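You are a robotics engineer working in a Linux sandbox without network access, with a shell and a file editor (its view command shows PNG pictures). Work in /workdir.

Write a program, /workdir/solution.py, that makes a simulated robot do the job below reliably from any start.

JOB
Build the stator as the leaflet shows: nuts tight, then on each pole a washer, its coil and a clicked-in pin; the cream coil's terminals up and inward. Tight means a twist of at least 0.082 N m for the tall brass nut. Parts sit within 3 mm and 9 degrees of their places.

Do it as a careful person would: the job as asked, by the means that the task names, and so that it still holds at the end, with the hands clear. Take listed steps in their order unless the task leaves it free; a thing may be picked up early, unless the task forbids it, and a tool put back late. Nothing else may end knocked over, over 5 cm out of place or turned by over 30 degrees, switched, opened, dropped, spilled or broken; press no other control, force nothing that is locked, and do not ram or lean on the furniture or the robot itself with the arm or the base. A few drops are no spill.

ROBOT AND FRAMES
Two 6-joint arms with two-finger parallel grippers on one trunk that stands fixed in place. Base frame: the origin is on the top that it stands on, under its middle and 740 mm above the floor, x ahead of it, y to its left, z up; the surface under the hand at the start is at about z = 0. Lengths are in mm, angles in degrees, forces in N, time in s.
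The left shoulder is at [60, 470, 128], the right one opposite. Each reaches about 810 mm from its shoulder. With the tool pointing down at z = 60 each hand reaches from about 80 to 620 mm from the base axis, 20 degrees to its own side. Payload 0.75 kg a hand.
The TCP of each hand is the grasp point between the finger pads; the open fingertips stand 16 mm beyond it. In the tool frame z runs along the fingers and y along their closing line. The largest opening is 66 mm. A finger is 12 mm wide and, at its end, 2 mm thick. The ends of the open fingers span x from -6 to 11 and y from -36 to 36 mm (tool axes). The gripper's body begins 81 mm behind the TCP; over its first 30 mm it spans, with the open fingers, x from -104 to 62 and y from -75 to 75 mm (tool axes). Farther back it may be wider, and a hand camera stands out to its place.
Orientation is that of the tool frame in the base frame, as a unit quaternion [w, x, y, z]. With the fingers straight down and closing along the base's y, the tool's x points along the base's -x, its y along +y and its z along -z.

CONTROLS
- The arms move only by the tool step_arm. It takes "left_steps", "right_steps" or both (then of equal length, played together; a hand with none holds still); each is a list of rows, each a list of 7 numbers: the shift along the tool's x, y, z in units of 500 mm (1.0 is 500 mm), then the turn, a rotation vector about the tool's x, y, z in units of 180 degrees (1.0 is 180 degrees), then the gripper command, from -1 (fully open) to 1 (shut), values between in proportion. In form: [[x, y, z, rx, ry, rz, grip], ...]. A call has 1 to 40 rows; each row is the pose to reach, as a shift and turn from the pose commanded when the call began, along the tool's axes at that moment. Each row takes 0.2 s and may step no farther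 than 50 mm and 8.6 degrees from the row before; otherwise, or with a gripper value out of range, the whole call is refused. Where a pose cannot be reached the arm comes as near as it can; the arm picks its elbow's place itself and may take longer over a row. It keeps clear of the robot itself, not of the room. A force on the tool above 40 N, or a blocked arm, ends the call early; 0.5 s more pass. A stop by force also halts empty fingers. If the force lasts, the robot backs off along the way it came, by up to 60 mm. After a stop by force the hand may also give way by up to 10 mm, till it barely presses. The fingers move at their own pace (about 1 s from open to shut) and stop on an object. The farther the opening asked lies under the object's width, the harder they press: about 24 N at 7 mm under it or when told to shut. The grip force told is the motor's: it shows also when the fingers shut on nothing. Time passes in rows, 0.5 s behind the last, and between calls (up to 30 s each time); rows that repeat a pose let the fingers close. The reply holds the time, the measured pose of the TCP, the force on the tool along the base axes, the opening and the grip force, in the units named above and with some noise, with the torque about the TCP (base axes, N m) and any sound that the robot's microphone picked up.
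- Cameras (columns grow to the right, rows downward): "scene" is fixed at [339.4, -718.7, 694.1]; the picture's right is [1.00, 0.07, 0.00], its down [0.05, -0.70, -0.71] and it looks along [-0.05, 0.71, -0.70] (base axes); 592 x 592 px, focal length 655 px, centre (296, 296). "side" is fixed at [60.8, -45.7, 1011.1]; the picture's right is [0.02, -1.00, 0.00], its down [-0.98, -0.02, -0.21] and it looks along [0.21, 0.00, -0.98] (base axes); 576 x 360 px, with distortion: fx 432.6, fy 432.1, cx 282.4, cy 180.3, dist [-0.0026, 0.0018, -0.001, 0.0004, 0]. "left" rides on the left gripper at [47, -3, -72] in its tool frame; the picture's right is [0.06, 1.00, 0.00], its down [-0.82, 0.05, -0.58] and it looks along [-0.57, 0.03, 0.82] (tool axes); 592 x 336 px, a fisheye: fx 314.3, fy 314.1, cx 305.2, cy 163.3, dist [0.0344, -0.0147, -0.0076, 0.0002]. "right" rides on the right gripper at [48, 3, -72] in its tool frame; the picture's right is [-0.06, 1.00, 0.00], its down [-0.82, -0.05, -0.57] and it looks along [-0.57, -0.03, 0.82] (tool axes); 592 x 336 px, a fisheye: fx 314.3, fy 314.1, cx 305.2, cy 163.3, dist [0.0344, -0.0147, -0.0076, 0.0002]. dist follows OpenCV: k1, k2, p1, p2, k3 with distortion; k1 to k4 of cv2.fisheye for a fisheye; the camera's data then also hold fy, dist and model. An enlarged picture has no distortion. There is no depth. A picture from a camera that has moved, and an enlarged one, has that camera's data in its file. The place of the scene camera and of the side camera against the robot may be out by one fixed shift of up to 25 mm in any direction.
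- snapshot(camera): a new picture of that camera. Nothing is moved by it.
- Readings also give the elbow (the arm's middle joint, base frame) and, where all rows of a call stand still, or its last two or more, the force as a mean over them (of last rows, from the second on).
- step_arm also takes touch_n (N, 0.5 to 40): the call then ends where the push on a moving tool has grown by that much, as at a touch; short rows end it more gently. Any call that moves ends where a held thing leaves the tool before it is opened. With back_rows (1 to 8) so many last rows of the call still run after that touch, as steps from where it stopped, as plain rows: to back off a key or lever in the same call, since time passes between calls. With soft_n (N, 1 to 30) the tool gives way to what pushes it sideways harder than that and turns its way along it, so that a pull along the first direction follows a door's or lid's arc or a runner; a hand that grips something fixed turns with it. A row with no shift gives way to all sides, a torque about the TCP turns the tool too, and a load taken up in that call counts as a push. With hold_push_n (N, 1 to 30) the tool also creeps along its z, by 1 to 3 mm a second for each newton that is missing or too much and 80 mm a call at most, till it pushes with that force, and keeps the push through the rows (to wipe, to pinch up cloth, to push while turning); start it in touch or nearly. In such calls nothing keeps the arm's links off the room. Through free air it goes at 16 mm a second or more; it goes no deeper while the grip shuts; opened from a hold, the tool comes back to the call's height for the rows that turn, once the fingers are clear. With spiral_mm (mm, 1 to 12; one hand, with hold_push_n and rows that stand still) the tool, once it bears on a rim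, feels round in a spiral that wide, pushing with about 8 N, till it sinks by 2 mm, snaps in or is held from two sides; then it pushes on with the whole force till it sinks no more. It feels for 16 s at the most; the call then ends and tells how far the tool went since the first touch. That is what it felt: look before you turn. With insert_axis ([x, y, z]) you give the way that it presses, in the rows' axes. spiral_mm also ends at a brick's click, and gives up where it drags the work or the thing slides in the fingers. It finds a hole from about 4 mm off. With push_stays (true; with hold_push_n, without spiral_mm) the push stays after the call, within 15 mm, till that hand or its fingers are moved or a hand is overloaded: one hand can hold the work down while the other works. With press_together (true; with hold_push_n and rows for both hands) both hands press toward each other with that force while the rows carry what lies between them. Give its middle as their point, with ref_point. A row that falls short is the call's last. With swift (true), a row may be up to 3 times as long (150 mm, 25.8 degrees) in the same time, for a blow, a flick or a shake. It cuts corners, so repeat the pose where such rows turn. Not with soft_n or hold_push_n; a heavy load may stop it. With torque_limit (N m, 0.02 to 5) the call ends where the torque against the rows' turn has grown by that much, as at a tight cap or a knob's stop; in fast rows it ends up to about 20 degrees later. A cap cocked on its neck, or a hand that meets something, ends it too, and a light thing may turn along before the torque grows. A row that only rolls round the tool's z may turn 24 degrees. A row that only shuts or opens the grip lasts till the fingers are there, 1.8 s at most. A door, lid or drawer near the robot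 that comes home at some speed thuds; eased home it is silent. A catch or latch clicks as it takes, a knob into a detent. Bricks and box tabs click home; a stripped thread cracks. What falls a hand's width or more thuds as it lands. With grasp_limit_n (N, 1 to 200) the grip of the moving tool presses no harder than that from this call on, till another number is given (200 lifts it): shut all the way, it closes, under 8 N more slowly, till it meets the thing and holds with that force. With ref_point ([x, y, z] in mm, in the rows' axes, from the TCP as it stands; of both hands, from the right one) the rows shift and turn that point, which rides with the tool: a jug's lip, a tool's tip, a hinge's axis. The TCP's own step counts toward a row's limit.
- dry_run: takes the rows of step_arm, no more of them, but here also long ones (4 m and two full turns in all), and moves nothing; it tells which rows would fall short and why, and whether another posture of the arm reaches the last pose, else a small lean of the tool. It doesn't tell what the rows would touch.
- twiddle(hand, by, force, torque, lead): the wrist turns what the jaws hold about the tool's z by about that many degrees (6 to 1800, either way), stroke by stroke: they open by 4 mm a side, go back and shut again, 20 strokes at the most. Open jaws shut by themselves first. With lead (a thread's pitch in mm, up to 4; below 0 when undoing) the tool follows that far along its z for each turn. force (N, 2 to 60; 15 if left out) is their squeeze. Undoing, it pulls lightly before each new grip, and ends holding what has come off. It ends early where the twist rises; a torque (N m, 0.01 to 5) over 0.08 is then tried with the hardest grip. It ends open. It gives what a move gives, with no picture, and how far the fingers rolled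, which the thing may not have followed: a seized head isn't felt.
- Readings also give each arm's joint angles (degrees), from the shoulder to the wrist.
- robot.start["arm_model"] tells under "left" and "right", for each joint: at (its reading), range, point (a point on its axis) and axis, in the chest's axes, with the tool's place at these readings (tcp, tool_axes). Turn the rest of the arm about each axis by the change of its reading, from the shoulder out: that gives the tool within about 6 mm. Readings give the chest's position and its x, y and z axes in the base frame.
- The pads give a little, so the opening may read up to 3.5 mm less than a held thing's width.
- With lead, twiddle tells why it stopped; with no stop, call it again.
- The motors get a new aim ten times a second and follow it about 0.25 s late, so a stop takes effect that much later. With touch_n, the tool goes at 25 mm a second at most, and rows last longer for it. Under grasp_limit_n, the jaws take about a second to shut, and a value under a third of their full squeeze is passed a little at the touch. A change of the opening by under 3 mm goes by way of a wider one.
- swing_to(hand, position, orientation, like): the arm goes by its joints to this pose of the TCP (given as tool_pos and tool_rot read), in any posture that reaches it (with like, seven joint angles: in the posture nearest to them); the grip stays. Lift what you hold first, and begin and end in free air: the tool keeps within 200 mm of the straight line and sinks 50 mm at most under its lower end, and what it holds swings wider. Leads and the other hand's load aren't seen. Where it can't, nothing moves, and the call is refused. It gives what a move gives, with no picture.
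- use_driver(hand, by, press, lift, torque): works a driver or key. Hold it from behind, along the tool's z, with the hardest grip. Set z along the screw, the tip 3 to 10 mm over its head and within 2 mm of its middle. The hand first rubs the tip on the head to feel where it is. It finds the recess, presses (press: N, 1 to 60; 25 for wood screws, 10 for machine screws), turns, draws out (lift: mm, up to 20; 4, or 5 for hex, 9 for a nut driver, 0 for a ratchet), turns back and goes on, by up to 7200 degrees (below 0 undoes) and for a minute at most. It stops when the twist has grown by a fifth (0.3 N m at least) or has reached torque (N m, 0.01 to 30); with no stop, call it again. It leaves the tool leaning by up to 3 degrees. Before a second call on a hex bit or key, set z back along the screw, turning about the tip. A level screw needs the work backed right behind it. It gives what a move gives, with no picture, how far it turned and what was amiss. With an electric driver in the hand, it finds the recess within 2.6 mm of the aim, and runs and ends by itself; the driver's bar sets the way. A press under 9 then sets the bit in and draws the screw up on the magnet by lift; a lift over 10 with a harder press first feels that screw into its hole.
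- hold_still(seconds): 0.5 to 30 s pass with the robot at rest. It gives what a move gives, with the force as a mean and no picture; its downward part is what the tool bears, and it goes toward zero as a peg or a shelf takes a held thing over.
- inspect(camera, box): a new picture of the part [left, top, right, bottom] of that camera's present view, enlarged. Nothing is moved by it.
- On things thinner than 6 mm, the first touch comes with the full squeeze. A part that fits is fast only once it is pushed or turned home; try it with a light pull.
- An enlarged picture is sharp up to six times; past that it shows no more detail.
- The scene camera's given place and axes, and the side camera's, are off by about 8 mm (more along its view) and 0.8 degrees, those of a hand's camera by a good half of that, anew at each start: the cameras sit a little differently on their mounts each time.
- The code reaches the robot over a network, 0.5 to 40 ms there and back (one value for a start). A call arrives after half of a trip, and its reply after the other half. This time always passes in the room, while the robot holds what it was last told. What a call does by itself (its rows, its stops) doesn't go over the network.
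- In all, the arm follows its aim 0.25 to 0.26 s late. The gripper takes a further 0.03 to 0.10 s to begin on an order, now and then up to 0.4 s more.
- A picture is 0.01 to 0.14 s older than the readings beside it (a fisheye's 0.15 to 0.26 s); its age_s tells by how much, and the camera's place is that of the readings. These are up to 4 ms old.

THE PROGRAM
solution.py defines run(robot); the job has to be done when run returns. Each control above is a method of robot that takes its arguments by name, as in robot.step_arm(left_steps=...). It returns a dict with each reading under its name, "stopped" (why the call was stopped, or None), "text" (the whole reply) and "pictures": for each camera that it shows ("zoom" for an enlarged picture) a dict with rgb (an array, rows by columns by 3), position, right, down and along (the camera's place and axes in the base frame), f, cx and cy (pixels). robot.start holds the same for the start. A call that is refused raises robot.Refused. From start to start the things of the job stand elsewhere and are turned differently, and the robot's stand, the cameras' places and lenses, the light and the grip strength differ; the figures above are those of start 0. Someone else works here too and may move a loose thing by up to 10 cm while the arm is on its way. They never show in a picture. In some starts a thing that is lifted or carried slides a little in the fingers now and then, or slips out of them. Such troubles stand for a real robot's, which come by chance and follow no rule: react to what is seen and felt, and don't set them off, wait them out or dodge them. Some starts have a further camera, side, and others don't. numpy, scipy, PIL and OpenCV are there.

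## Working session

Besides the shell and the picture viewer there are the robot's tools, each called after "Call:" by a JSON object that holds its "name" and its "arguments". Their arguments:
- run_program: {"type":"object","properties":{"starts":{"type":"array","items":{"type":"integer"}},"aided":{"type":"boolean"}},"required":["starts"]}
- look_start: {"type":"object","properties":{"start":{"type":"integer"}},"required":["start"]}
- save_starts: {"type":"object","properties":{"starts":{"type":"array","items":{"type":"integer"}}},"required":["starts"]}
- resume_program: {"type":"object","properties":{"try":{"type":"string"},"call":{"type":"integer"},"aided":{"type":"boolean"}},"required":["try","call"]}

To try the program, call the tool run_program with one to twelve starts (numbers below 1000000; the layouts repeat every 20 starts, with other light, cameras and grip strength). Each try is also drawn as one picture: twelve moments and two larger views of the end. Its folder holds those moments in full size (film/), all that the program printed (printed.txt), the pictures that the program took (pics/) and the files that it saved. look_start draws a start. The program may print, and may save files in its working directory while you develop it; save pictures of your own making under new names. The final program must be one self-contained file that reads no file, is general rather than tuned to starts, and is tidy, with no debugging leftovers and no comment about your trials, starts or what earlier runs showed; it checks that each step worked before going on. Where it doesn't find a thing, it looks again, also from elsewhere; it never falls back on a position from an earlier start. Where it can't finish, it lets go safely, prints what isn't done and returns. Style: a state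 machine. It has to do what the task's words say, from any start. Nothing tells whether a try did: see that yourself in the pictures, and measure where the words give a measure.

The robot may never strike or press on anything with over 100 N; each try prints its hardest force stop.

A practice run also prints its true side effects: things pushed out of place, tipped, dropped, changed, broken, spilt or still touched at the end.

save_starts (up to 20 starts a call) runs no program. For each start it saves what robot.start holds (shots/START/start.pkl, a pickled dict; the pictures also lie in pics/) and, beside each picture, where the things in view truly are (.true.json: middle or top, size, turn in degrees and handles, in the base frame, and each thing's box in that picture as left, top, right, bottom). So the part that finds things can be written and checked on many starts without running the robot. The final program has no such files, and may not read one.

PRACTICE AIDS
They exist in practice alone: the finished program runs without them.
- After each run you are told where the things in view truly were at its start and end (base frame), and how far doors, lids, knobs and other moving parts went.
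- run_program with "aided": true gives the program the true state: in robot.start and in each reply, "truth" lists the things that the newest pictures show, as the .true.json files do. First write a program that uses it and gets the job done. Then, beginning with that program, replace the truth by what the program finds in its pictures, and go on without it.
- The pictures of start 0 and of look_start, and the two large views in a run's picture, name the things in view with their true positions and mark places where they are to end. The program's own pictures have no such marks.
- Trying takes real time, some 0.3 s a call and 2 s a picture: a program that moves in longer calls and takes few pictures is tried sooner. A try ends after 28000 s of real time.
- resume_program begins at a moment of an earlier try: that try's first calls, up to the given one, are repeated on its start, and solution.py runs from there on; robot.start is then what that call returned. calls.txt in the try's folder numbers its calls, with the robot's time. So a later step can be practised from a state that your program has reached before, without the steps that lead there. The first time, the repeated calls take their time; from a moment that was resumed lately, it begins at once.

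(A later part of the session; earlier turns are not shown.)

```bash
cd /workdir; cat src/d_link.py src/e_parts.py src/f_arm.py
```

```text
# ---------------------------------------------------------------------------------------------
# An arm's links. Joint values are 6-vectors in degrees; all functions also take stacks of them.
# ---------------------------------------------------------------------------------------------

JOINTS = [0, 1, 3, 4, 5, 6]


def hinge(axis, angles):
    c, s = np.cos(angles * RAD), np.sin(angles * RAD)
    i, j = (axis + 1) % 3, (axis + 2) % 3
    out = np.zeros(np.shape(angles) + (3, 3))
    out[..., axis, axis] = 1
    out[..., i, i], out[..., i, j], out[..., j, i], out[..., j, j] = c, -s, s, c
    return out


class Links:
    """Waist, shoulder, elbow and a wrist whose three axes meet; the left arm mirrors the right."""

    def __init__(self, start, side):
        model = start["arm_model"][side]
        points = np.array(model["point"])[JOINTS]
        upper = points[2] - points[1]
        self.sign = np.sign(model["axis"][0][2])
        self.limits = np.array(model["range"])[JOINTS]
        self.shoulder = points[1] + start["chest position"]
        self.upper, self.fore, self.hand = norm(upper), norm(points[4] - points[2]), norm(model["tcp"] - points[4])
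        self.crook = wrap(np.arctan2(upper @ np.cross(model["axis"][1], UP), upper[2]) / RAD - model["at"][1])

    def chain(self, q):
        """The joints' axes and places, and the tool's pose."""
        q = np.moveaxis(np.asarray(q, float), -1, 0)
        waist = hinge(2, self.sign * q[0])
        fore = waist @ hinge(1, q[1] + q[2])
        bent = fore @ hinge(2, self.sign * q[3]) @ hinge(1, q[4])
        elbow = self.shoulder + self.upper * (waist @ hinge(1, q[1] + self.crook))[..., 2]
        wrist = elbow + self.fore * fore[..., 2]
        pose = np.zeros(q.shape[1:] + (4, 4))
        pose[..., :3, :3] = bent @ hinge(2, self.sign * q[5])
        pose[..., :3, 3] = wrist + self.hand * bent[..., 2]
        pose[..., 3, 3] = 1
        axes = [self.sign * waist[..., 2], waist[..., 1], waist[..., 1],
                self.sign * fore[..., 2], bent[..., 1], self.sign * bent[..., 2]]
        places = [self.shoulder + 0 * elbow] * 2 + [elbow] + [wrist] * 3
        return np.stack(axes, -2), np.stack(places, -2), pose

    def tool(self, q):
        return self.chain(q)[2]

    def jacobian(self, q):
        """The tool's shift and turn, along the base's axes, for a degree of each joint."""
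        axes, places, pose = self.chain(q)
        return np.vstack([np.cross(axes, pose[:3, 3] - places).T * RAD, axes.T])

    def solve(self, pose):
        """Joint values for a pose, elbow up, and by how many mm it lies within the arm's stretch."""
        reach = pose[..., :3, 3] - self.hand * pose[..., :3, 2] - self.shoulder
        waist, span = np.arctan2(reach[..., 1], reach[..., 0]) / RAD, norm(reach)
        bend = np.arccos(np.clip((span ** 2 - self.upper ** 2 - self.fore ** 2) / (2 * self.upper * self.fore), -1, 1))
        lift = np.arctan2(norm(reach[..., :2]), reach[..., 2])
        lift = (lift - np.arctan2(self.fore * np.sin(bend), self.upper + self.fore * np.cos(bend))) / RAD
        rest = hinge(1, -lift - bend / RAD) @ hinge(2, -waist) @ pose[..., :3, :3]
        q = [self.sign * waist, lift - self.crook, bend / RAD + self.crook,
             self.sign * np.arctan2(rest[..., 1, 2], rest[..., 0, 2]) / RAD,
             np.arccos(np.clip(rest[..., 2, 2], -1, 1)) / RAD,
             self.sign * np.arctan2(rest[..., 2, 1], -rest[..., 2, 0]) / RAD]
        return np.stack(q, -1), self.upper + self.fore - span

    def slack(self, q):
        """Degrees from the nearest joint limit."""
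        return np.minimum(q - self.limits[:, 0], self.limits[:, 1] - q).min(-1)

    def read(self, reply, side):
        """The joint readings, sharpened by the tool's pose, which is told more finely."""
        q = np.array(reply[side + "_joint angles"])[JOINTS]
        rot = Rotation.from_quat(np.roll(reply[side + "_tool_rot"], -1))
        pose = self.tool(q)
        miss = np.r_[reply[side + "_tool_pos"] - pose[:3, 3],
                     (rot * Rotation.from_matrix(pose[:3, :3].T)).as_rotvec() / RAD]
        weight = np.repeat([10.0, 20.0], 3)
        slope = self.jacobian(q) * weight[:, None]
        return q + np.linalg.solve(slope.T @ slope + np.eye(6) / 0.03 ** 2, slope.T @ (miss * weight))


# ---------------------------------------------------------------------------------------------
# The kit. The fixture's frame lies on the table under the hub, with the SOURCE mark towards -x.
# ---------------------------------------------------------------------------------------------

PLATE_Z, BOSS_Z, CORE_Z, HUB_Z, STUD_Z, DOWEL_Z = 25.2, 41.2, 54.0, 54.6, 62.7, 33.2
POLE_Z = CORE_Z - 6
POLE_ROOT, POLE_TIP, PIN_RADIUS, STUD_RADIUS, DOWEL_RADIUS = 28.0, 62.0, 55.44, 21.5, 62.2
POLES, STUDS = (180, 108, -108, 36, -36), (72, -72)
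WASHER_T, COIL_T, PIN_HEAD, PIN_SHANK = 1.6, 19.5, 10.8, 11.2
SIDEWAYS = turn(x=90) @ turn(y=90)


def fixture_shape():
    shape = Shape(1.5)
    shape.loft(circle(72.3, n=120), [(PLATE_Z - 3.45, 0), (PLATE_Z, 0)], creases=[0, 1])
    for angle in (72, 144, -72, -144):
        shape.mark(spun(oblong(2.84, 8.28, 2.83, 6) + [63.13, 0], angle), PLATE_Z, 1)
    shape.loft(circle(25.93, n=64), [(PLATE_Z, 0), (BOSS_Z, 0)], creases=[None, 1])
    shape.loft(circle(12.63, n=48), [(BOSS_Z, 0), (HUB_Z - 1.9, 0), (HUB_Z, 1.58)], creases=[None, 0, 1])
    shape.mark(circle(8.93, n=48), HUB_Z, 0)
    for sign in (1, -1):
        stud, dowel = turn(z=sign * STUDS[0]) @ shift(STUD_RADIUS), shift(DOWEL_RADIUS, 14 * sign)
        shape.loft(circle(2.5, n=24), [(BOSS_Z, 0), (STUD_Z - 1, 0), (STUD_Z, 1)], stud, creases=[None, 0, 1])
        shape.loft(circle(2, n=24), [(PLATE_Z, 0), (DOWEL_Z - 1, 0), (DOWEL_Z, 1)], dowel, creases=[1, 0, 1])
        shape.solid(circle(2.5), BOSS_Z, STUD_Z, stud)
        shape.solid(circle(2), PLATE_Z, DOWEL_Z, dowel)
    shape.loft(oblong(60.1, 82), [(0, 0), (4.8, 0), (5.8, 1)], creases=[0, 0, 0], sides=False)
    shape.solid(circle(72.3, n=120), PLATE_Z - 3.45, PLATE_Z)
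    shape.solid(circle(25.9), PLATE_Z, BOSS_Z)
    shape.solid(circle(12.6), BOSS_Z, HUB_Z - 1)
    shape.solid(oblong(60.1, 82), 0, 5.8)
    return shape


def core_shape():
    """The white dot lies towards -x."""
    shape = Shape(1.2)
    pole = np.array([[POLE_ROOT, -9.55], [POLE_TIP - 1.6, -9.55], [POLE_TIP, -7.95], [POLE_TIP, 7.95],
                     [POLE_TIP - 1.6, 9.55], [POLE_ROOT, 9.55], [POLE_ROOT, POLE_ROOT * np.tan(36 * RAD)]])
    outline = np.vstack([spun(pole, 180 + 72 * k) for k in range(5)])
    shape.loft(outline, [(-6, 0), (6, 0)])
    shape.loft(circle(12.86, n=48), [(-6, 0), (6, 0)], hole=True)
    for face in (EYE, turn(x=180)):
        for angle in POLES:
            shape.mark(spun(circle(2.1, PIN_RADIUS, n=24), angle), 6, 1, face)
        for angle in STUDS:
            shape.mark(spun(circle(2.77, STUD_RADIUS, n=24), angle), 6, 1, face)
    shape.mark(circle(3.45, -STUD_RADIUS, n=24), 6, -1)
    shape.solid(outline, -6, 6, holes=[circle(12.86)])
    return shape


def nut_shape():
    """Two of its flats look along x."""
    shape = Shape(0.5)
    outline = spun(circle(6 / np.cos(30 * RAD), n=6), 30)
    shape.loft(outline, [(-6, 0), (6, 0)])
    for face in (EYE, turn(x=180)):
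        shape.mark(circle(2.8), 6, 1, face)
    shape.solid(outline, -6, 6)
    return shape


def washer_shape():
    """Its opening looks along x, as a coil's does."""
    shape = Shape(0.8)
    outline, bore, half = oblong(17.5, 13.3, 3.8, 6), oblong(10.54, 7.02), WASHER_T / 2
    shape.loft(outline, [(-half, 0), (half, 0)], SIDEWAYS, sides=False)
    shape.loft(bore, [(-half, 0), (half, 0)], SIDEWAYS, hole=True, sides=False)
    shape.solid(outline, -half, half, SIDEWAYS, [bore])
    return shape


def coil_shape(terminals=False):
    """The cream coil carries its terminals on a tab that stands up from its flange at -x."""
    shape = Shape(0.8)
    half, bore = COIL_T / 2, oblong(10.5, 7.05)
    flange = oblong(18.5, 14.5, 6.4, 6) if terminals else oblong(19, 14.9, 5.8, 6)
    winding = oblong(18, 14.1, 7, 6)
    for tab, side in ((False, SIDEWAYS), (terminals, turn(z=180) @ SIDEWAYS)):
        outline = flange
        if tab:
            outline = np.insert(flange, 7, [[11.8, 14.6], [8, 21.5], [-8, 21.5], [-11.8, 14.6]], axis=0)
        shape.loft(outline, [(half - 1.5, 0.45), (half - 1.05, 0), (half - 0.45, 0), (half, 0.45)], side,
                   creases=[0, 0, 0, 0], sides=False)
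        shape.mark(bore, half, 0, side)
        shape.solid(outline, half - 1.5, half, side, [bore])
    shape.loft(winding, [(1.5 - half, 0), (half - 1.5, 0)], SIDEWAYS, sides=False)
    shape.solid(winding, 1.5 - half, half - 1.5, SIDEWAYS, [bore])
    return shape


def pin_shape():
    """Its origin is where head and shank meet."""
    shape = Shape(0.4)
    shape.loft(circle(6, n=48), [(0, 0), (PIN_HEAD - 1, 0), (PIN_HEAD, 1)])
    shape.loft(circle(2), [(-PIN_SHANK, 0), (0, 0)], creases=[0, None])
    shape.solid(circle(6), 0, PIN_HEAD - 0.7)
    shape.solid(circle(2), 0.5 - PIN_SHANK, 0)
    return shape


def pickup_shape():
    """Its origin is under its foot, which is long in y."""
    shape = Shape(0.7)
    foot, body = oblong(6.5, 19, 4.1, 2), oblong(6.2, 8.8, 1, 3)
    shape.loft(foot, [(0, 0), (2.5, 0)], sides=False)
    for sign in (1, -1):
        shape.mark(circle(2.3, 0, 14 * sign), 2.5, 1)
    shape.loft(body, [(2.5, 0), (26.1, 0), (26.73, 0.27), (27, 0.9)], creases=[1, 0, 0, 0])
    for side in (EYE, turn(z=180)):
        shape.mark(circle(2.9, 0, 17.5), 6.4, -1, side @ SIDEWAYS)
    shape.solid(foot, 0, 2.5)
    shape.solid(body, 2.5, 26.6)
    return shape


# ---------------------------------------------------------------------------------------------
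# One arm: moves that allow for its soft, sticky joints, and pictures from its hand.
# ---------------------------------------------------------------------------------------------

STIFFNESS = np.array([2.6, 4.6, 4.2, 1.55, 2.2, 0.15])  # N m for a degree
DROOP = np.array([0, 0.18, 0.09, 0.5, 0.55, 0])  # degrees for a N m of the arm's own weight
FRICTION = np.array([0.15, 1.1, 0.45, 0.2, 0.22, 0.22])  # degrees that an order leads a moving joint
RIPPLE = np.array([0.09, 0.15, 0.25, 0.17, 0.2, 0.17])  # degrees by which that lead varies
HEAVY = np.array([0, 1, 1, 0, 0, 0])  # joints that creep on under a lead
JOINT_SETS = np.array(list(itertools.product((0, 1), repeat=6)), float)
ROW_UNITS = np.repeat([500.0, 180.0], 3)
FINGER_X, FINGER_Z, OPEN = 3.0, 15.0, 66.0
PAD = np.array([2.5, 0.0, 10.0])


def finger_corners(width, back=-60.0):
    """Corners of both fingers in the tool's frame, from their tips back to z = back."""
    tip = np.array([[-2, 0, FINGER_Z], [8, 0, FINGER_Z], [8, 1.6, FINGER_Z], [-2, 1.6, FINGER_Z]])
    slope = np.array([[-0.37, 0.1, -1], [0.2, 0.1, -1], [0.2, 0.44, -1], [-0.37, 0.44, -1]])
    corners = np.vstack([tip, tip + slope * (FINGER_Z - back)]) + [0, width / 2, 0]
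    return corners, corners * [1, -1, 1]


class Arm:
    def __init__(self, robot, side):
        self.robot, self.side, self.links = robot, side, Links(robot.start, side)
        self.note(robot.start)
        self.lens = View(robot.start["pictures"][side])
        self.told_mount = inv(self.links.tool(self.q)) @ self.lens.pose
        self.offset, self.mount = np.zeros(6), self.told_mount
        self.order, self.in_step, self.opening = self.q.copy(), False, OPEN
        self.weight, self.balance, self.leads = 0.0, PAD, np.array([-FRICTION, FRICTION])

    def note(self, reply):
        self.q = self.links.read(reply, self.side)
        self.width = reply[self.side + "_grip_width"]
        self.force, self.moment = np.array(reply[self.side + "_force"]), np.array(reply[self.side + "_moment"])
        self.stopped, self.text = reply["stopped"], reply["text"]

    def pose(self, q=None):
        return self.links.tool((self.q if q is None else q) + self.offset)

    def solve(self, pose):
        q, spare = self.links.solve(pose)
        return q - self.offset, spare

    def rest_order(self, q, force=(0, 0, 0)):
        """The order that holds the joints at q in the middle of their friction, pushing with a force."""
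        axes, places, pose = self.links.chain(q)
        masses = [((places[1] + places[2]) / 2, 0.8, 2), ((places[2] + places[3]) / 2, 0.75, 3),
                  (carry(pose, (-12, 0, -125)), 0.95, 6)]
        own = sum((axes * np.cross(at - places, UP)).sum(1) * (np.arange(6) < n) * kg for at, kg, n in masses)
        load = np.cross(carry(pose, PAD) - places, force) + np.cross(carry(pose, self.balance) - places, UP * self.weight)
        load = (axes * load).sum(1)
        return q + own * 9.81e-3 * DROOP + load * 1e-3 / STIFFNESS

    def lead(self, way):
        """By how much the orders must lead joints that move this way (-1 to 1; 0 stays)."""
        return self.leads.mean(0) + way * np.diff(self.leads, axis=0)[0] / 2

    def learn_leads(self, way, took):
        for row, sign in zip(self.leads, (-1, 1)):
            row += 0.35 * (took - row) * (way == sign)
            row[:] = np.clip(row, sign * FRICTION - 2.5 * RIPPLE, sign * FRICTION + 2.5 * RIPPLE)

    def play(self, orders, **options):
        """Sends joint orders, one a row, with more rows put in where a step would be too long."""
        fine = [self.order]
        for order in orders:
            step = gap(self.links.tool(fine[-1]), self.links.tool(order))
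            count = int(max(norm(step[:3]) / 46, norm(step[3:]) / 8)) + 1
            if np.array_equal(order[:5], fine[-1][:5]):
                count = int(abs(order[5] - fine[-1][5]) / 23.5) + 1
            fine += list(np.linspace(fine[-1], order, count + 1)[1:])
        poses = self.links.tool(np.array(fine))
        first = 0
        while first < len(fine) - 1:
            rows = []
            for pose in poses[first + 1:first + 41]:
                rows.append(np.r_[gap(poses[first], pose) / ROW_UNITS, 1 - self.opening / (OPEN / 2)].tolist())
                if np.abs(rows[-1][:6]).max() > 0.9 or norm(rows[-1][3:6]) > 0.9:
                    break
            first += len(rows)
            self.note(self.robot.step_arm(**{self.side + "_steps": rows}, **options))
            self.order = fine[first]
            if self.stopped:
                self.lose_step()
                return False
        return True

    def lose_step(self):
        """After a move that the robot ended or made by itself, its standing order is only a guess."""
        self.order, self.in_step = self.rest_order(self.q), False

    def regain_step(self):
        """In free air: gives the robot an absolute order, on which later rows can build."""
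        order = self.rest_order(self.q)
        pose = self.links.tool(order)
        self.note(self.robot.swing_to(
            hand=self.side, position=pose[:3, 3].tolist(), like=np.insert(order, 2, 0).tolist(),
            orientation=np.roll(Rotation.from_matrix(pose[:3, :3]).as_quat(), 1).tolist()))
        self.order, self.in_step = order, True

    def follow(self, path, rest=True, force=(0, 0, 0), **options):
        """Leads the joints along a path of readings, a row for each, and lets them come to rest."""
        path = np.array(path)
        ways = np.tanh(np.diff(path, axis=0, prepend=[self.q]) / 0.03)
        orders = [self.rest_order(q, force) + self.lead(way) for q, way in zip(path, ways)]
        orders += [orders[-1]] * 2
        if rest:
            orders.append(self.rest_order(path[-1]) + self.lead(0.3 * ways[-1]))
        return self.play(orders, **options)

    def line(self, goal, pace=20.0, **options):
        """A straight move of the tool, by `pace` mm a row."""
        start = self.pose()
        step = gap(start, goal)
        count = int(max(norm(step[:3]) / pace, norm(step[3:]) / min(6, pace / 2))) + 1
        poses = np.array([start @ nudge(step * k / count) for k in range(1, count + 1)])
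        return self.follow(self.solve(poses)[0], **options)

    def miss(self, goal, point, slack, axes):
        """How far a point of the tool is off its goal, in units of slack, and its slope by the joints."""
        pose = self.pose()
        slope = self.links.jacobian(self.q + self.offset)
        slope[:3] += np.cross(slope[3:].T, pose[:3, :3] @ point).T * RAD
        miss = np.r_[carry(goal, point) - carry(pose, point), pose[:3, :3] @ gap(pose, goal)[3:]]
        weigh = np.kron(np.eye(2), axes.T) / np.array(slack)[:, None]
        return weigh @ miss, weigh @ slope

    def surest_step(self, miss, slope, caution=1.0):
        """The joint step that closes a miss with as little as may be of the joints' stick and slip."""
        slopes = slope * JOINT_SETS[1:, None]
        normal = slopes.transpose(0, 2, 1) @ slopes + 0.02 * np.eye(6)
        steps = np.linalg.solve(normal, (miss @ slopes)[..., None])[..., 0]
        cost = norm(steps @ slope.T - miss) ** 2 + caution * JOINT_SETS[1:] @ (RIPPLE ** 2 * (slope ** 2).sum(0) + 0.05)
        return steps[cost.argmin()]

    def inch(self, goal, point, slack, axes=np.eye(3), force=None, caution=1.0, rows=1):
        """A short move towards a goal by few joints: in free air, or pushing on with a force."""
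        step = self.surest_step(*self.miss(goal, point, slack, axes), caution)
        way, push = np.sign(step), np.zeros(3) if force is None else force
        orders = [self.rest_order(self.q + step * k / rows, push) + self.lead(way) for k in range(1, rows + 1)]
        orders += orders[-1:]
        if force is not None:
            return self.play(orders)
        if self.play(orders + [orders[-1], orders[-1] - 0.7 * way * FRICTION * HEAVY]):
            self.learn_leads(way, orders[-1] - self.rest_order(self.q))
        return not self.stopped

    def relax(self):
        """Takes the strain off the joints, so that they stay where they are."""
        self.play([self.rest_order(self.q) + self.lead(0)])

    def settle(self, goal, point=PAD, slack=(0.6, 0.6, 0.6, 1, 1, 1), axes=np.eye(3), rounds=12):
        """Inches on until the point lies within slack of its goal; the slack grows a little with each try."""
        for k in range(rounds):
            if np.abs(self.miss(goal, point, slack, axes)[0]).max() < 1 + 0.05 * k:
                return True
            if not self.inch(goal, point, slack, axes, caution=0.15):
                break
        return False

    def roll(self, angle, pace=23.0, **options):
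        """Turns the tool about its own z by the last joint alone."""
        rolls = np.linspace(0, angle, int(abs(angle) / pace) + 2)[1:] * self.links.sign
        return self.play(self.order + rolls[:, None] * np.eye(6)[5], **options)

    def fingers(self, opening, **options):
        self.opening = float(np.clip(opening, 0, OPEN))
        self.play([self.order] * 2, **options)

    def look(self, points=None):
        """A picture from the hand: the whole view, or enlarged on these points of the room."""
        pose = self.pose() @ self.mount
        if points is None:
            picture = self.robot.snapshot(camera=self.side)["pictures"][self.side]
        else:
            pixels = self.lens.project(carry(inv(pose), points))
            side = int(np.clip(np.ptp(pixels, axis=0).max(), 56, self.lens.size.min()))
            corner = np.clip((pixels.min(0) + pixels.max(0) - side) / 2, 0, self.lens.size - side).astype(int)
            box = np.r_[corner, corner + side].tolist()
            picture = self.robot.inspect(camera=self.side, box=box)["pictures"]["zoom"]
        view = View(picture)
        view.pose, view.q = pose, self.q
        self.mask_fingers(view)
        return view

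    def mask_fingers(self, view, margin=0.6):
        mask = np.zeros(view.rgb.shape[:2], np.uint8)
        for corners in finger_corners(self.width):
            rim = np.linspace(corners[:4], corners[4:], 25)
            rim = carry(inv(self.mount), np.linspace(rim, np.roll(rim, 1, 1), 4).reshape(-1, 3))
            pixels = np.clip(view.project(rim[rim[:, 2] > 8]), -20000, 20000)
            cv2.fillConvexPoly(mask, cv2.convexHull(np.round(pixels).astype(np.int32)), 1)
        view.free = cv2.distanceTransform(1 - mask, cv2.DIST_L2, 3) > 1.5 + margin * view.f[0] / 90
```

```bash
cd /workdir; cat src/g_room.py src/h_sight.py src/i_kit.py
```

```text
# ---------------------------------------------------------------------------------------------
# What stands in the way, and moves that keep clear of it.
# ---------------------------------------------------------------------------------------------

class Stuck(Exception):
    """A step cannot go on as planned."""


class Block:
    """A box about a pose, with its upright edges rounded by radius."""

    def __init__(self, pose, half, radius=0.0):
        self.pose, self.half, self.radius = pose, np.array(half, float), radius

    def moved(self, pose):
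        return Block(pose @ self.pose, self.half, self.radius)

    def distance(self, points):
        out = np.abs((points - self.pose[:3, 3]) @ self.pose[:3, :3]) - self.half
        x, y, z = out[..., 0] + self.radius, out[..., 1] + self.radius, out[..., 2]
        flat = np.hypot(np.maximum(x, 0), np.maximum(y, 0)) + np.minimum(np.maximum(x, y), 0) - self.radius
        return np.hypot(np.maximum(flat, 0), np.maximum(z, 0)) + np.minimum(np.maximum(flat, z), 0)

    def corners(self, n=2):
        return carry(self.pose, lattice(*(np.linspace(-h, h, n) for h in self.half)))


def lattice(*axes):
    return np.array(list(itertools.product(*axes)), float)


def post(radius, low, high, x=0.0, y=0.0):
    return Block(shift(x, y, (low + high) / 2), (radius, radius, (high - low) / 2), radius)


TRUNK = [post(51, 0, 58), post(37, 0, 108), Block(shift(0, 0, 100) @ turn(y=-22) @ shift(z=300), (23, 23, 300), 23)]
FIXTURE_BLOCKS = [Block(shift(z=5), (60, 82, 5)), post(72.3, 0, PLATE_Z), post(26, 0, BOSS_Z), post(12.7, 0, HUB_Z)]
FIXTURE_BLOCKS += [post(2.5, 0, STUD_Z, STUD_RADIUS).moved(turn(z=angle)) for angle in STUDS]

# The hand behind its fingers, as balls: x, y, z in the tool's frame, and radius.
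HAND_BALLS = np.vstack([lattice((-14, 14), np.linspace(-63, 63, 7), [-95], [17]),
                        lattice((-90, -68, -46), (-18, 18), (-112, -136), [19]),
                        lattice([0], [0], (-125, -160, -200), [42]),
                        [[52, 0, -80, 13], [32, 0, -88, 10]]])


def finger_points(width):
    points = []
    for corners in finger_corners(width, -70):
        rings = corners[:4] + (corners[4:] - corners[:4]) * np.array([0, 5, 11, 19, 29, 42, 58, 75])[:, None, None] / 85
        points += [rings, (rings[:, ::2] + rings[:, 1::2]) / 2]
    return np.vstack([p.reshape(-1, 3) for p in points])


def clearance(points, blocks, radii=0.0):
    """For each set of points (sets x points x 3), the least distance to any block, up to 60 mm."""
    least = np.full(len(points), 60.0)
    middle = points.mean(1)
    extent = (norm(points - middle[:, None]) + radii).max(1)
    for block in blocks:
        near = np.flatnonzero(block.distance(middle) - extent < least)
        if len(near):
            least[near] = np.minimum(least[near], (block.distance(points[near]) - radii).min(1))
    return least


def placed(poses, points):
    return points @ poses[:, :3, :3].transpose(0, 2, 1) + poses[:, None, :3, 3]


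def body_room(arm, q, blocks):
    """Room left round the hand's body and the forearm, for a stack of joint readings."""
    _, places, poses = arm.links.chain(q + arm.offset)
    forearm = places[:, 2, None] + (places[:, 3] - places[:, 2])[:, None] * np.linspace(0, 0.85, 6)[:, None]
    points = np.concatenate([placed(poses, HAND_BALLS[:, :3]), forearm], 1)
    radii = np.r_[HAND_BALLS[:, 3], np.full(6, 38.0)]
    own_base = post(85, 0, 175, *arm.links.shoulder[:2])
    return np.minimum.reduce([clearance(points, blocks, radii), (points[..., 2] - radii).min(1),
                              clearance(points[:, :len(HAND_BALLS)], [own_base], HAND_BALLS[:, 3])])


def free_room(arm, q, blocks, load=None):
    """Room left round the whole hand, with the points of a load, in free air."""
    points = finger_points(arm.width if load is not None else OPEN)
    points = placed(arm.pose(q), points if load is None else np.vstack([points, load]))
    own_base = post(105, 0, 30, *arm.links.shoulder[:2])
    return np.minimum.reduce([clearance(points, blocks + [own_base]), points[..., 2].min(1), body_room(arm, q, blocks)])


def reachable(arm, poses, spare=1.0):
    """Joint readings for a stack of poses, and which of them the arm can take."""
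    q, left = arm.solve(poses)
    return q, (left > spare) & (arm.links.slack(q) > 3.5) & (q[..., 4] > 12)


def travel(arm, goal, blocks, load=None, gentle=False):
    """Goes by the joints to these readings, over raised stations where the direct way is too close."""
    if not arm.in_step:
        arm.regain_step()
    ends = np.array([arm.q, goal])
    routes = [route for route in detours(arm, ends) if arm.links.slack(np.array(route)).min() > 0]
    start_room, goal_room = free_room(arm, ends, blocks, load)
    best = None
    for route in routes:
        path = np.vstack([eased(arm, a, b, gentle) for a, b in zip(route, route[1:])])
        tips = arm.pose(np.vstack([arm.q, path]))[:, :3, 3]
        gone = np.cumsum(norm(np.diff(tips, axis=0)))
        wanted = np.minimum.reduce([start_room - 4 + 0.1 * gone, goal_room - 4 + 0.1 * (gone[-1] - gone), 0 * gone + 25])
        spare = (free_room(arm, path, blocks, load) - wanted).min()
        if best is None or spare > best[0]:
            best = spare, path
        if spare >= 0:
            break
    if best is None or best[0] < -12:
        raise Stuck("no free way")
    if not arm.follow(best[1]):
        raise Stuck(f"the {arm.side} arm was stopped on its way")


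def detours(arm, ends):
    def raised(q, height):
        pose = arm.pose(q)
        back = unit((arm.links.shoulder - pose[:3, 3]) * [1, 1, 0])
        for pull in (0, 0.3, 0.7, 1.2):
            q, ok = reachable(arm, shift(*height * (UP + pull * back)) @ pose)
            if ok:
                break
        return q if ok else None

    yield list(ends)
    for heights in ((40, 0), (0, 40), (40, 40), (90, 40), (40, 90), (90, 90), (160, 160)):
        stations = [raised(q, height) for q, height in zip(ends, heights) if height]
        if all(q is not None for q in stations):
            yield [ends[0], *stations, ends[1]]
    folded = [np.r_[q[0], 5, 80, 0, 85, q[5]] for q in ends]
    for height in (40, 90):
        stations = [raised(q, height) for q in ends]
        yield [q for q in (ends[0], stations[0], *folded, stations[1], ends[1]) if q is not None]


def eased(arm, a, b, gentle):
    """Rows from a to b that gather and lose speed over two rows each."""
    poses = arm.links.tool(np.linspace(a, b, 13))
    steps = np.abs(np.array([gap(p, n) for p, n in zip(poses, poses[1:])]))
    count = 12 * max(norm(steps[:, :3]).max() / 42, norm(steps[:, 3:]).max() / 7.6) * (1.6 if gentle else 1)
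    count = int(count + 2.5)
    speed = np.minimum(np.minimum(np.arange(count), np.arange(count)[::-1]) + 1, 3)
    return a + (b - a) * (np.cumsum(speed) / speed.sum())[:, None]


def viewpoints(arm, target, distances, blocks, tilts=(0, 15, 30, 45), load=None, margin=25):
    """Joint readings from which the hand camera has a point in its free field; also the camera's poses."""
    sight = unit(np.array([-np.sin(19 * RAD), 0, np.cos(19 * RAD)]))
    leans = [EYE] + [turn(z=way) @ turn(y=tilt) @ turn(z=-way) for tilt in tilts if tilt for way in range(0, 360, 45)]
    poses = np.array([shift(*target) @ lean @ turn(z=yaw) @ turn(y=180) @ shift(*-(arm.mount[:3, 3] + far * sight))
                      for lean in leans for yaw in range(0, 360, 30) for far in distances])
    q, ok = reachable(arm, poses, 4)
    q = q[ok]
    q = q[free_room(arm, q, blocks, load) > margin] if len(q) else q
    return q, arm.pose(q) @ arm.mount


def effort(arm, q):
    """About how many seconds a move to these readings takes."""
    return np.abs((q - arm.q) / [22, 22, 25, 38, 38, 38]).max(-1)


# ---------------------------------------------------------------------------------------------
# Locating shapes, and learning from the fixture how the joints and cameras are off.
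# ---------------------------------------------------------------------------------------------

def locate(view, shape, guesses, cov, reach=0.0, blockers=()):
    """The best fit near any of these poses in the room; reach: how far sideways it may lie, in mm."""
    back = inv(view.pose)
    blockers = [(other, back @ place) for other, place in blockers]
    starts = [(back @ guess, 0) for guess in guesses]
    if reach:
        starts = sorted((slide(view, shape, pose, reach, blockers) for pose, _ in starts), key=lambda s: -s[1])[:3]
    best = Fit(starts[0][0])
    for pose, _ in starts:
        fit = refine(view, shape, search(view, shape, pose, cov, blockers), cov, blockers, prior=pose)
        best = fit if fit.quality > best.quality else best
    best.pose = view.pose @ best.pose
    return best


class Calibration:
    """For each arm six joint offsets and its camera's move on the mount; then the fixture's x, y and yaw."""

    def __init__(self, arms, guess):
        self.arms, self.sightings = arms, []
        self.prior = np.r_[np.zeros(24), guess, 0]
        self.width = np.r_[np.tile([1.2, 0.6, 0.6, 3.5, 2.5, 3.5, 5, 5, 5, 0.5, 0.5, 0.5], 2), 80, 80, 6]
        self.values, self.cov = self.prior.copy(), np.diag(self.width ** 2)

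    def fixture(self, values=None):
        x, y, yaw = (self.values if values is None else values)[24:]
        return shift(x, y) @ turn(z=yaw)

    def expected(self, values, arm, q):
        """The fixture as the camera should see it at these readings."""
        own = values[12 * self.arms.index(arm):][:12]
        return inv(arm.links.tool(q + own[:6]) @ arm.told_mount @ nudge(own[6:])) @ self.fixture(values)

    def slope(self, arm, q):
        pose, slope = self.expected(self.values, arm, q), np.zeros((6, 27))
        for k in [*range(12 * self.arms.index(arm), 12 * self.arms.index(arm) + 12), 24, 25, 26]:
            slope[:, k] = gap(pose, self.expected(self.values + 1e-3 * np.eye(27)[k], arm, q)) / 1e-3
        return slope

    def doubt(self, arm, q):
        slope = self.slope(arm, q)
        return slope @ self.cov @ slope.T + spread(0.3, 0.2)

    def add(self, arm, view, fit):
        noise = np.linalg.inv(fit.info + 1e-4 * np.eye(6)) + spread(0.25, 0.18)
        self.sightings.append((arm, view.q, inv(view.pose) @ fit.pose, np.linalg.inv(noise)))
        for k in range(4):
            normal, pull = np.diag(self.width ** -2.0), (self.prior - self.values) / self.width ** 2
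            for seer, q, pose, weight in self.sightings:
                miss, slope = gap(self.expected(self.values, seer, q), pose), self.slope(seer, q)
                weight = weight / (1 + miss @ weight @ miss / 30 * (k > 1))
                normal, pull = normal + slope.T @ weight @ slope, pull + slope.T @ weight @ miss
            self.cov = np.linalg.inv(normal)
            self.values = self.values + self.cov @ pull
        for seer, own in zip(self.arms, self.values[:24].reshape(2, 12)):
            seer.offset, seer.mount = own[:6], seer.told_mount @ nudge(own[6:])

    def sight(self, arm, shape):
        """Takes a picture of the fixture and learns from it; tells whether it was found."""
        fixture, doubt = self.fixture(), self.doubt(arm, arm.q)
        loose = np.sqrt(np.diag(doubt))
        view = arm.look(fixture[:3, 3] + lattice(*[(-95 - 2 * loose[0], 95 + 2 * loose[0])] * 2, [20]))
        if loose[:3].max() > 2.5:
            yaws = np.arange(-2, 3) * 0.9 * loose[5] if loose[5] > 2 else [0]
            cov = spread(3, (loose[3], loose[4], 2)) + spread((0, 0, min(loose[:3].max(), 10)), 0, inv(fixture) @ view.pose)
            fit = locate(view, shape, [fixture @ turn(z=yaw) for yaw in yaws], cov, min(3 * loose[:3].max(), 170))
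        else:
            fit = locate(view, shape, [fixture], 3 * doubt + spread(0.5, 0.3))
        if fit.quality > 0.6:
            self.add(arm, view, fit)
        return fit.quality > 0.6, view


# ---------------------------------------------------------------------------------------------
# The kinds of part, how each can be held, and the steps of the leaflet.
# ---------------------------------------------------------------------------------------------

class Kind:
    """grips: rows of the point between the pads (x, y, z), the closing line's turn from y, and the width."""

    def __init__(self, name, shape, blocks, height, grips, turns=1, flips=False, weight=0.0, pad=PAD):
        self.name, self.shape, self.blocks, self.height, self.weight = name, shape, blocks, height, weight
        self.twins = np.array([turn(z=360 * k / turns) @ turn(x=180 * flip)
                               for flip in range(1 + flips) for k in range(turns)])
        self.corners = np.vstack([block.corners() for block in blocks])
        rows = [(grip, side, tilt) for grip in grips for side in (0, 180) for tilt in TILTS]
        self.grips = np.array([shift(*grip[:3]) @ turn(z=grip[3] + side) @ turn(y=180 + tilt) @ shift(*-np.array(pad))
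                               for grip, side, tilt in rows])
        self.widths = np.array([grip[4] for grip, _, _ in rows])
        self.tilts = np.array([tilt for _, _, tilt in rows])


class Part:
    def __init__(self, kind, pose):
        self.kind, self.pose, self.fitted = kind, pose, False

    def blocks(self):
        return [block.moved(self.pose) for block in self.kind.blocks]


def coil_kind(name, terminals=False):
    blocks = [Block(EYE, (COIL_T / 2, 19, 14.9))] + [Block(shift(-10, 0, 17), (2, 10, 4.5))] * terminals
    return Kind(name, coil_shape(terminals), blocks, 14.5 if terminals else 14.9, [(0, 0, 2, 0, 37.5)],
                turns=2 - terminals, flips=not terminals)


TILTS = np.arange(-60, 61, 7.5)
CORE = Kind("core", core_shape(),
            [post(31, -6, 6)] + [Block(turn(z=a) @ shift(45), (17, 9.55, 6)) for a in POLES], 6.0,
            [(*carry(turn(z=a), (37, 0, 0.7)), a, 19.1) for a in POLES], weight=5.2)
NUT = Kind("nut", nut_shape(), [post(6.9, -6, 6)], 6.0, [(0, 0, 2, 90, 12.0)], turns=6, flips=True, pad=(0, 0, 10))
WASHER = Kind("washer", washer_shape(), [Block(EYE, (WASHER_T / 2, 17.5, 13.3))], 18.5, [(0, 0, 3, 0, 35.0)],
              turns=2, flips=True)
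CREAM, COPPER, GREEN = coil_kind("cream coil", True), coil_kind("copper coil"), coil_kind("green coil")
PIN = Kind("pin", pin_shape(), [post(6, 0, PIN_HEAD), post(2, -PIN_SHANK, 0)], PIN_SHANK, [(0, 0, 7, 0, 12.0)], turns=24)
PICKUP = Kind("pickup", pickup_shape(), [Block(shift(z=1.25), (6.5, 19, 1.25)), Block(shift(z=13.5), (6.2, 8.8, 13.5))],
              0.0, [(0, 0, 21, 0, 17.6), (0, 0, 21, 90, 12.4)], turns=2)
```

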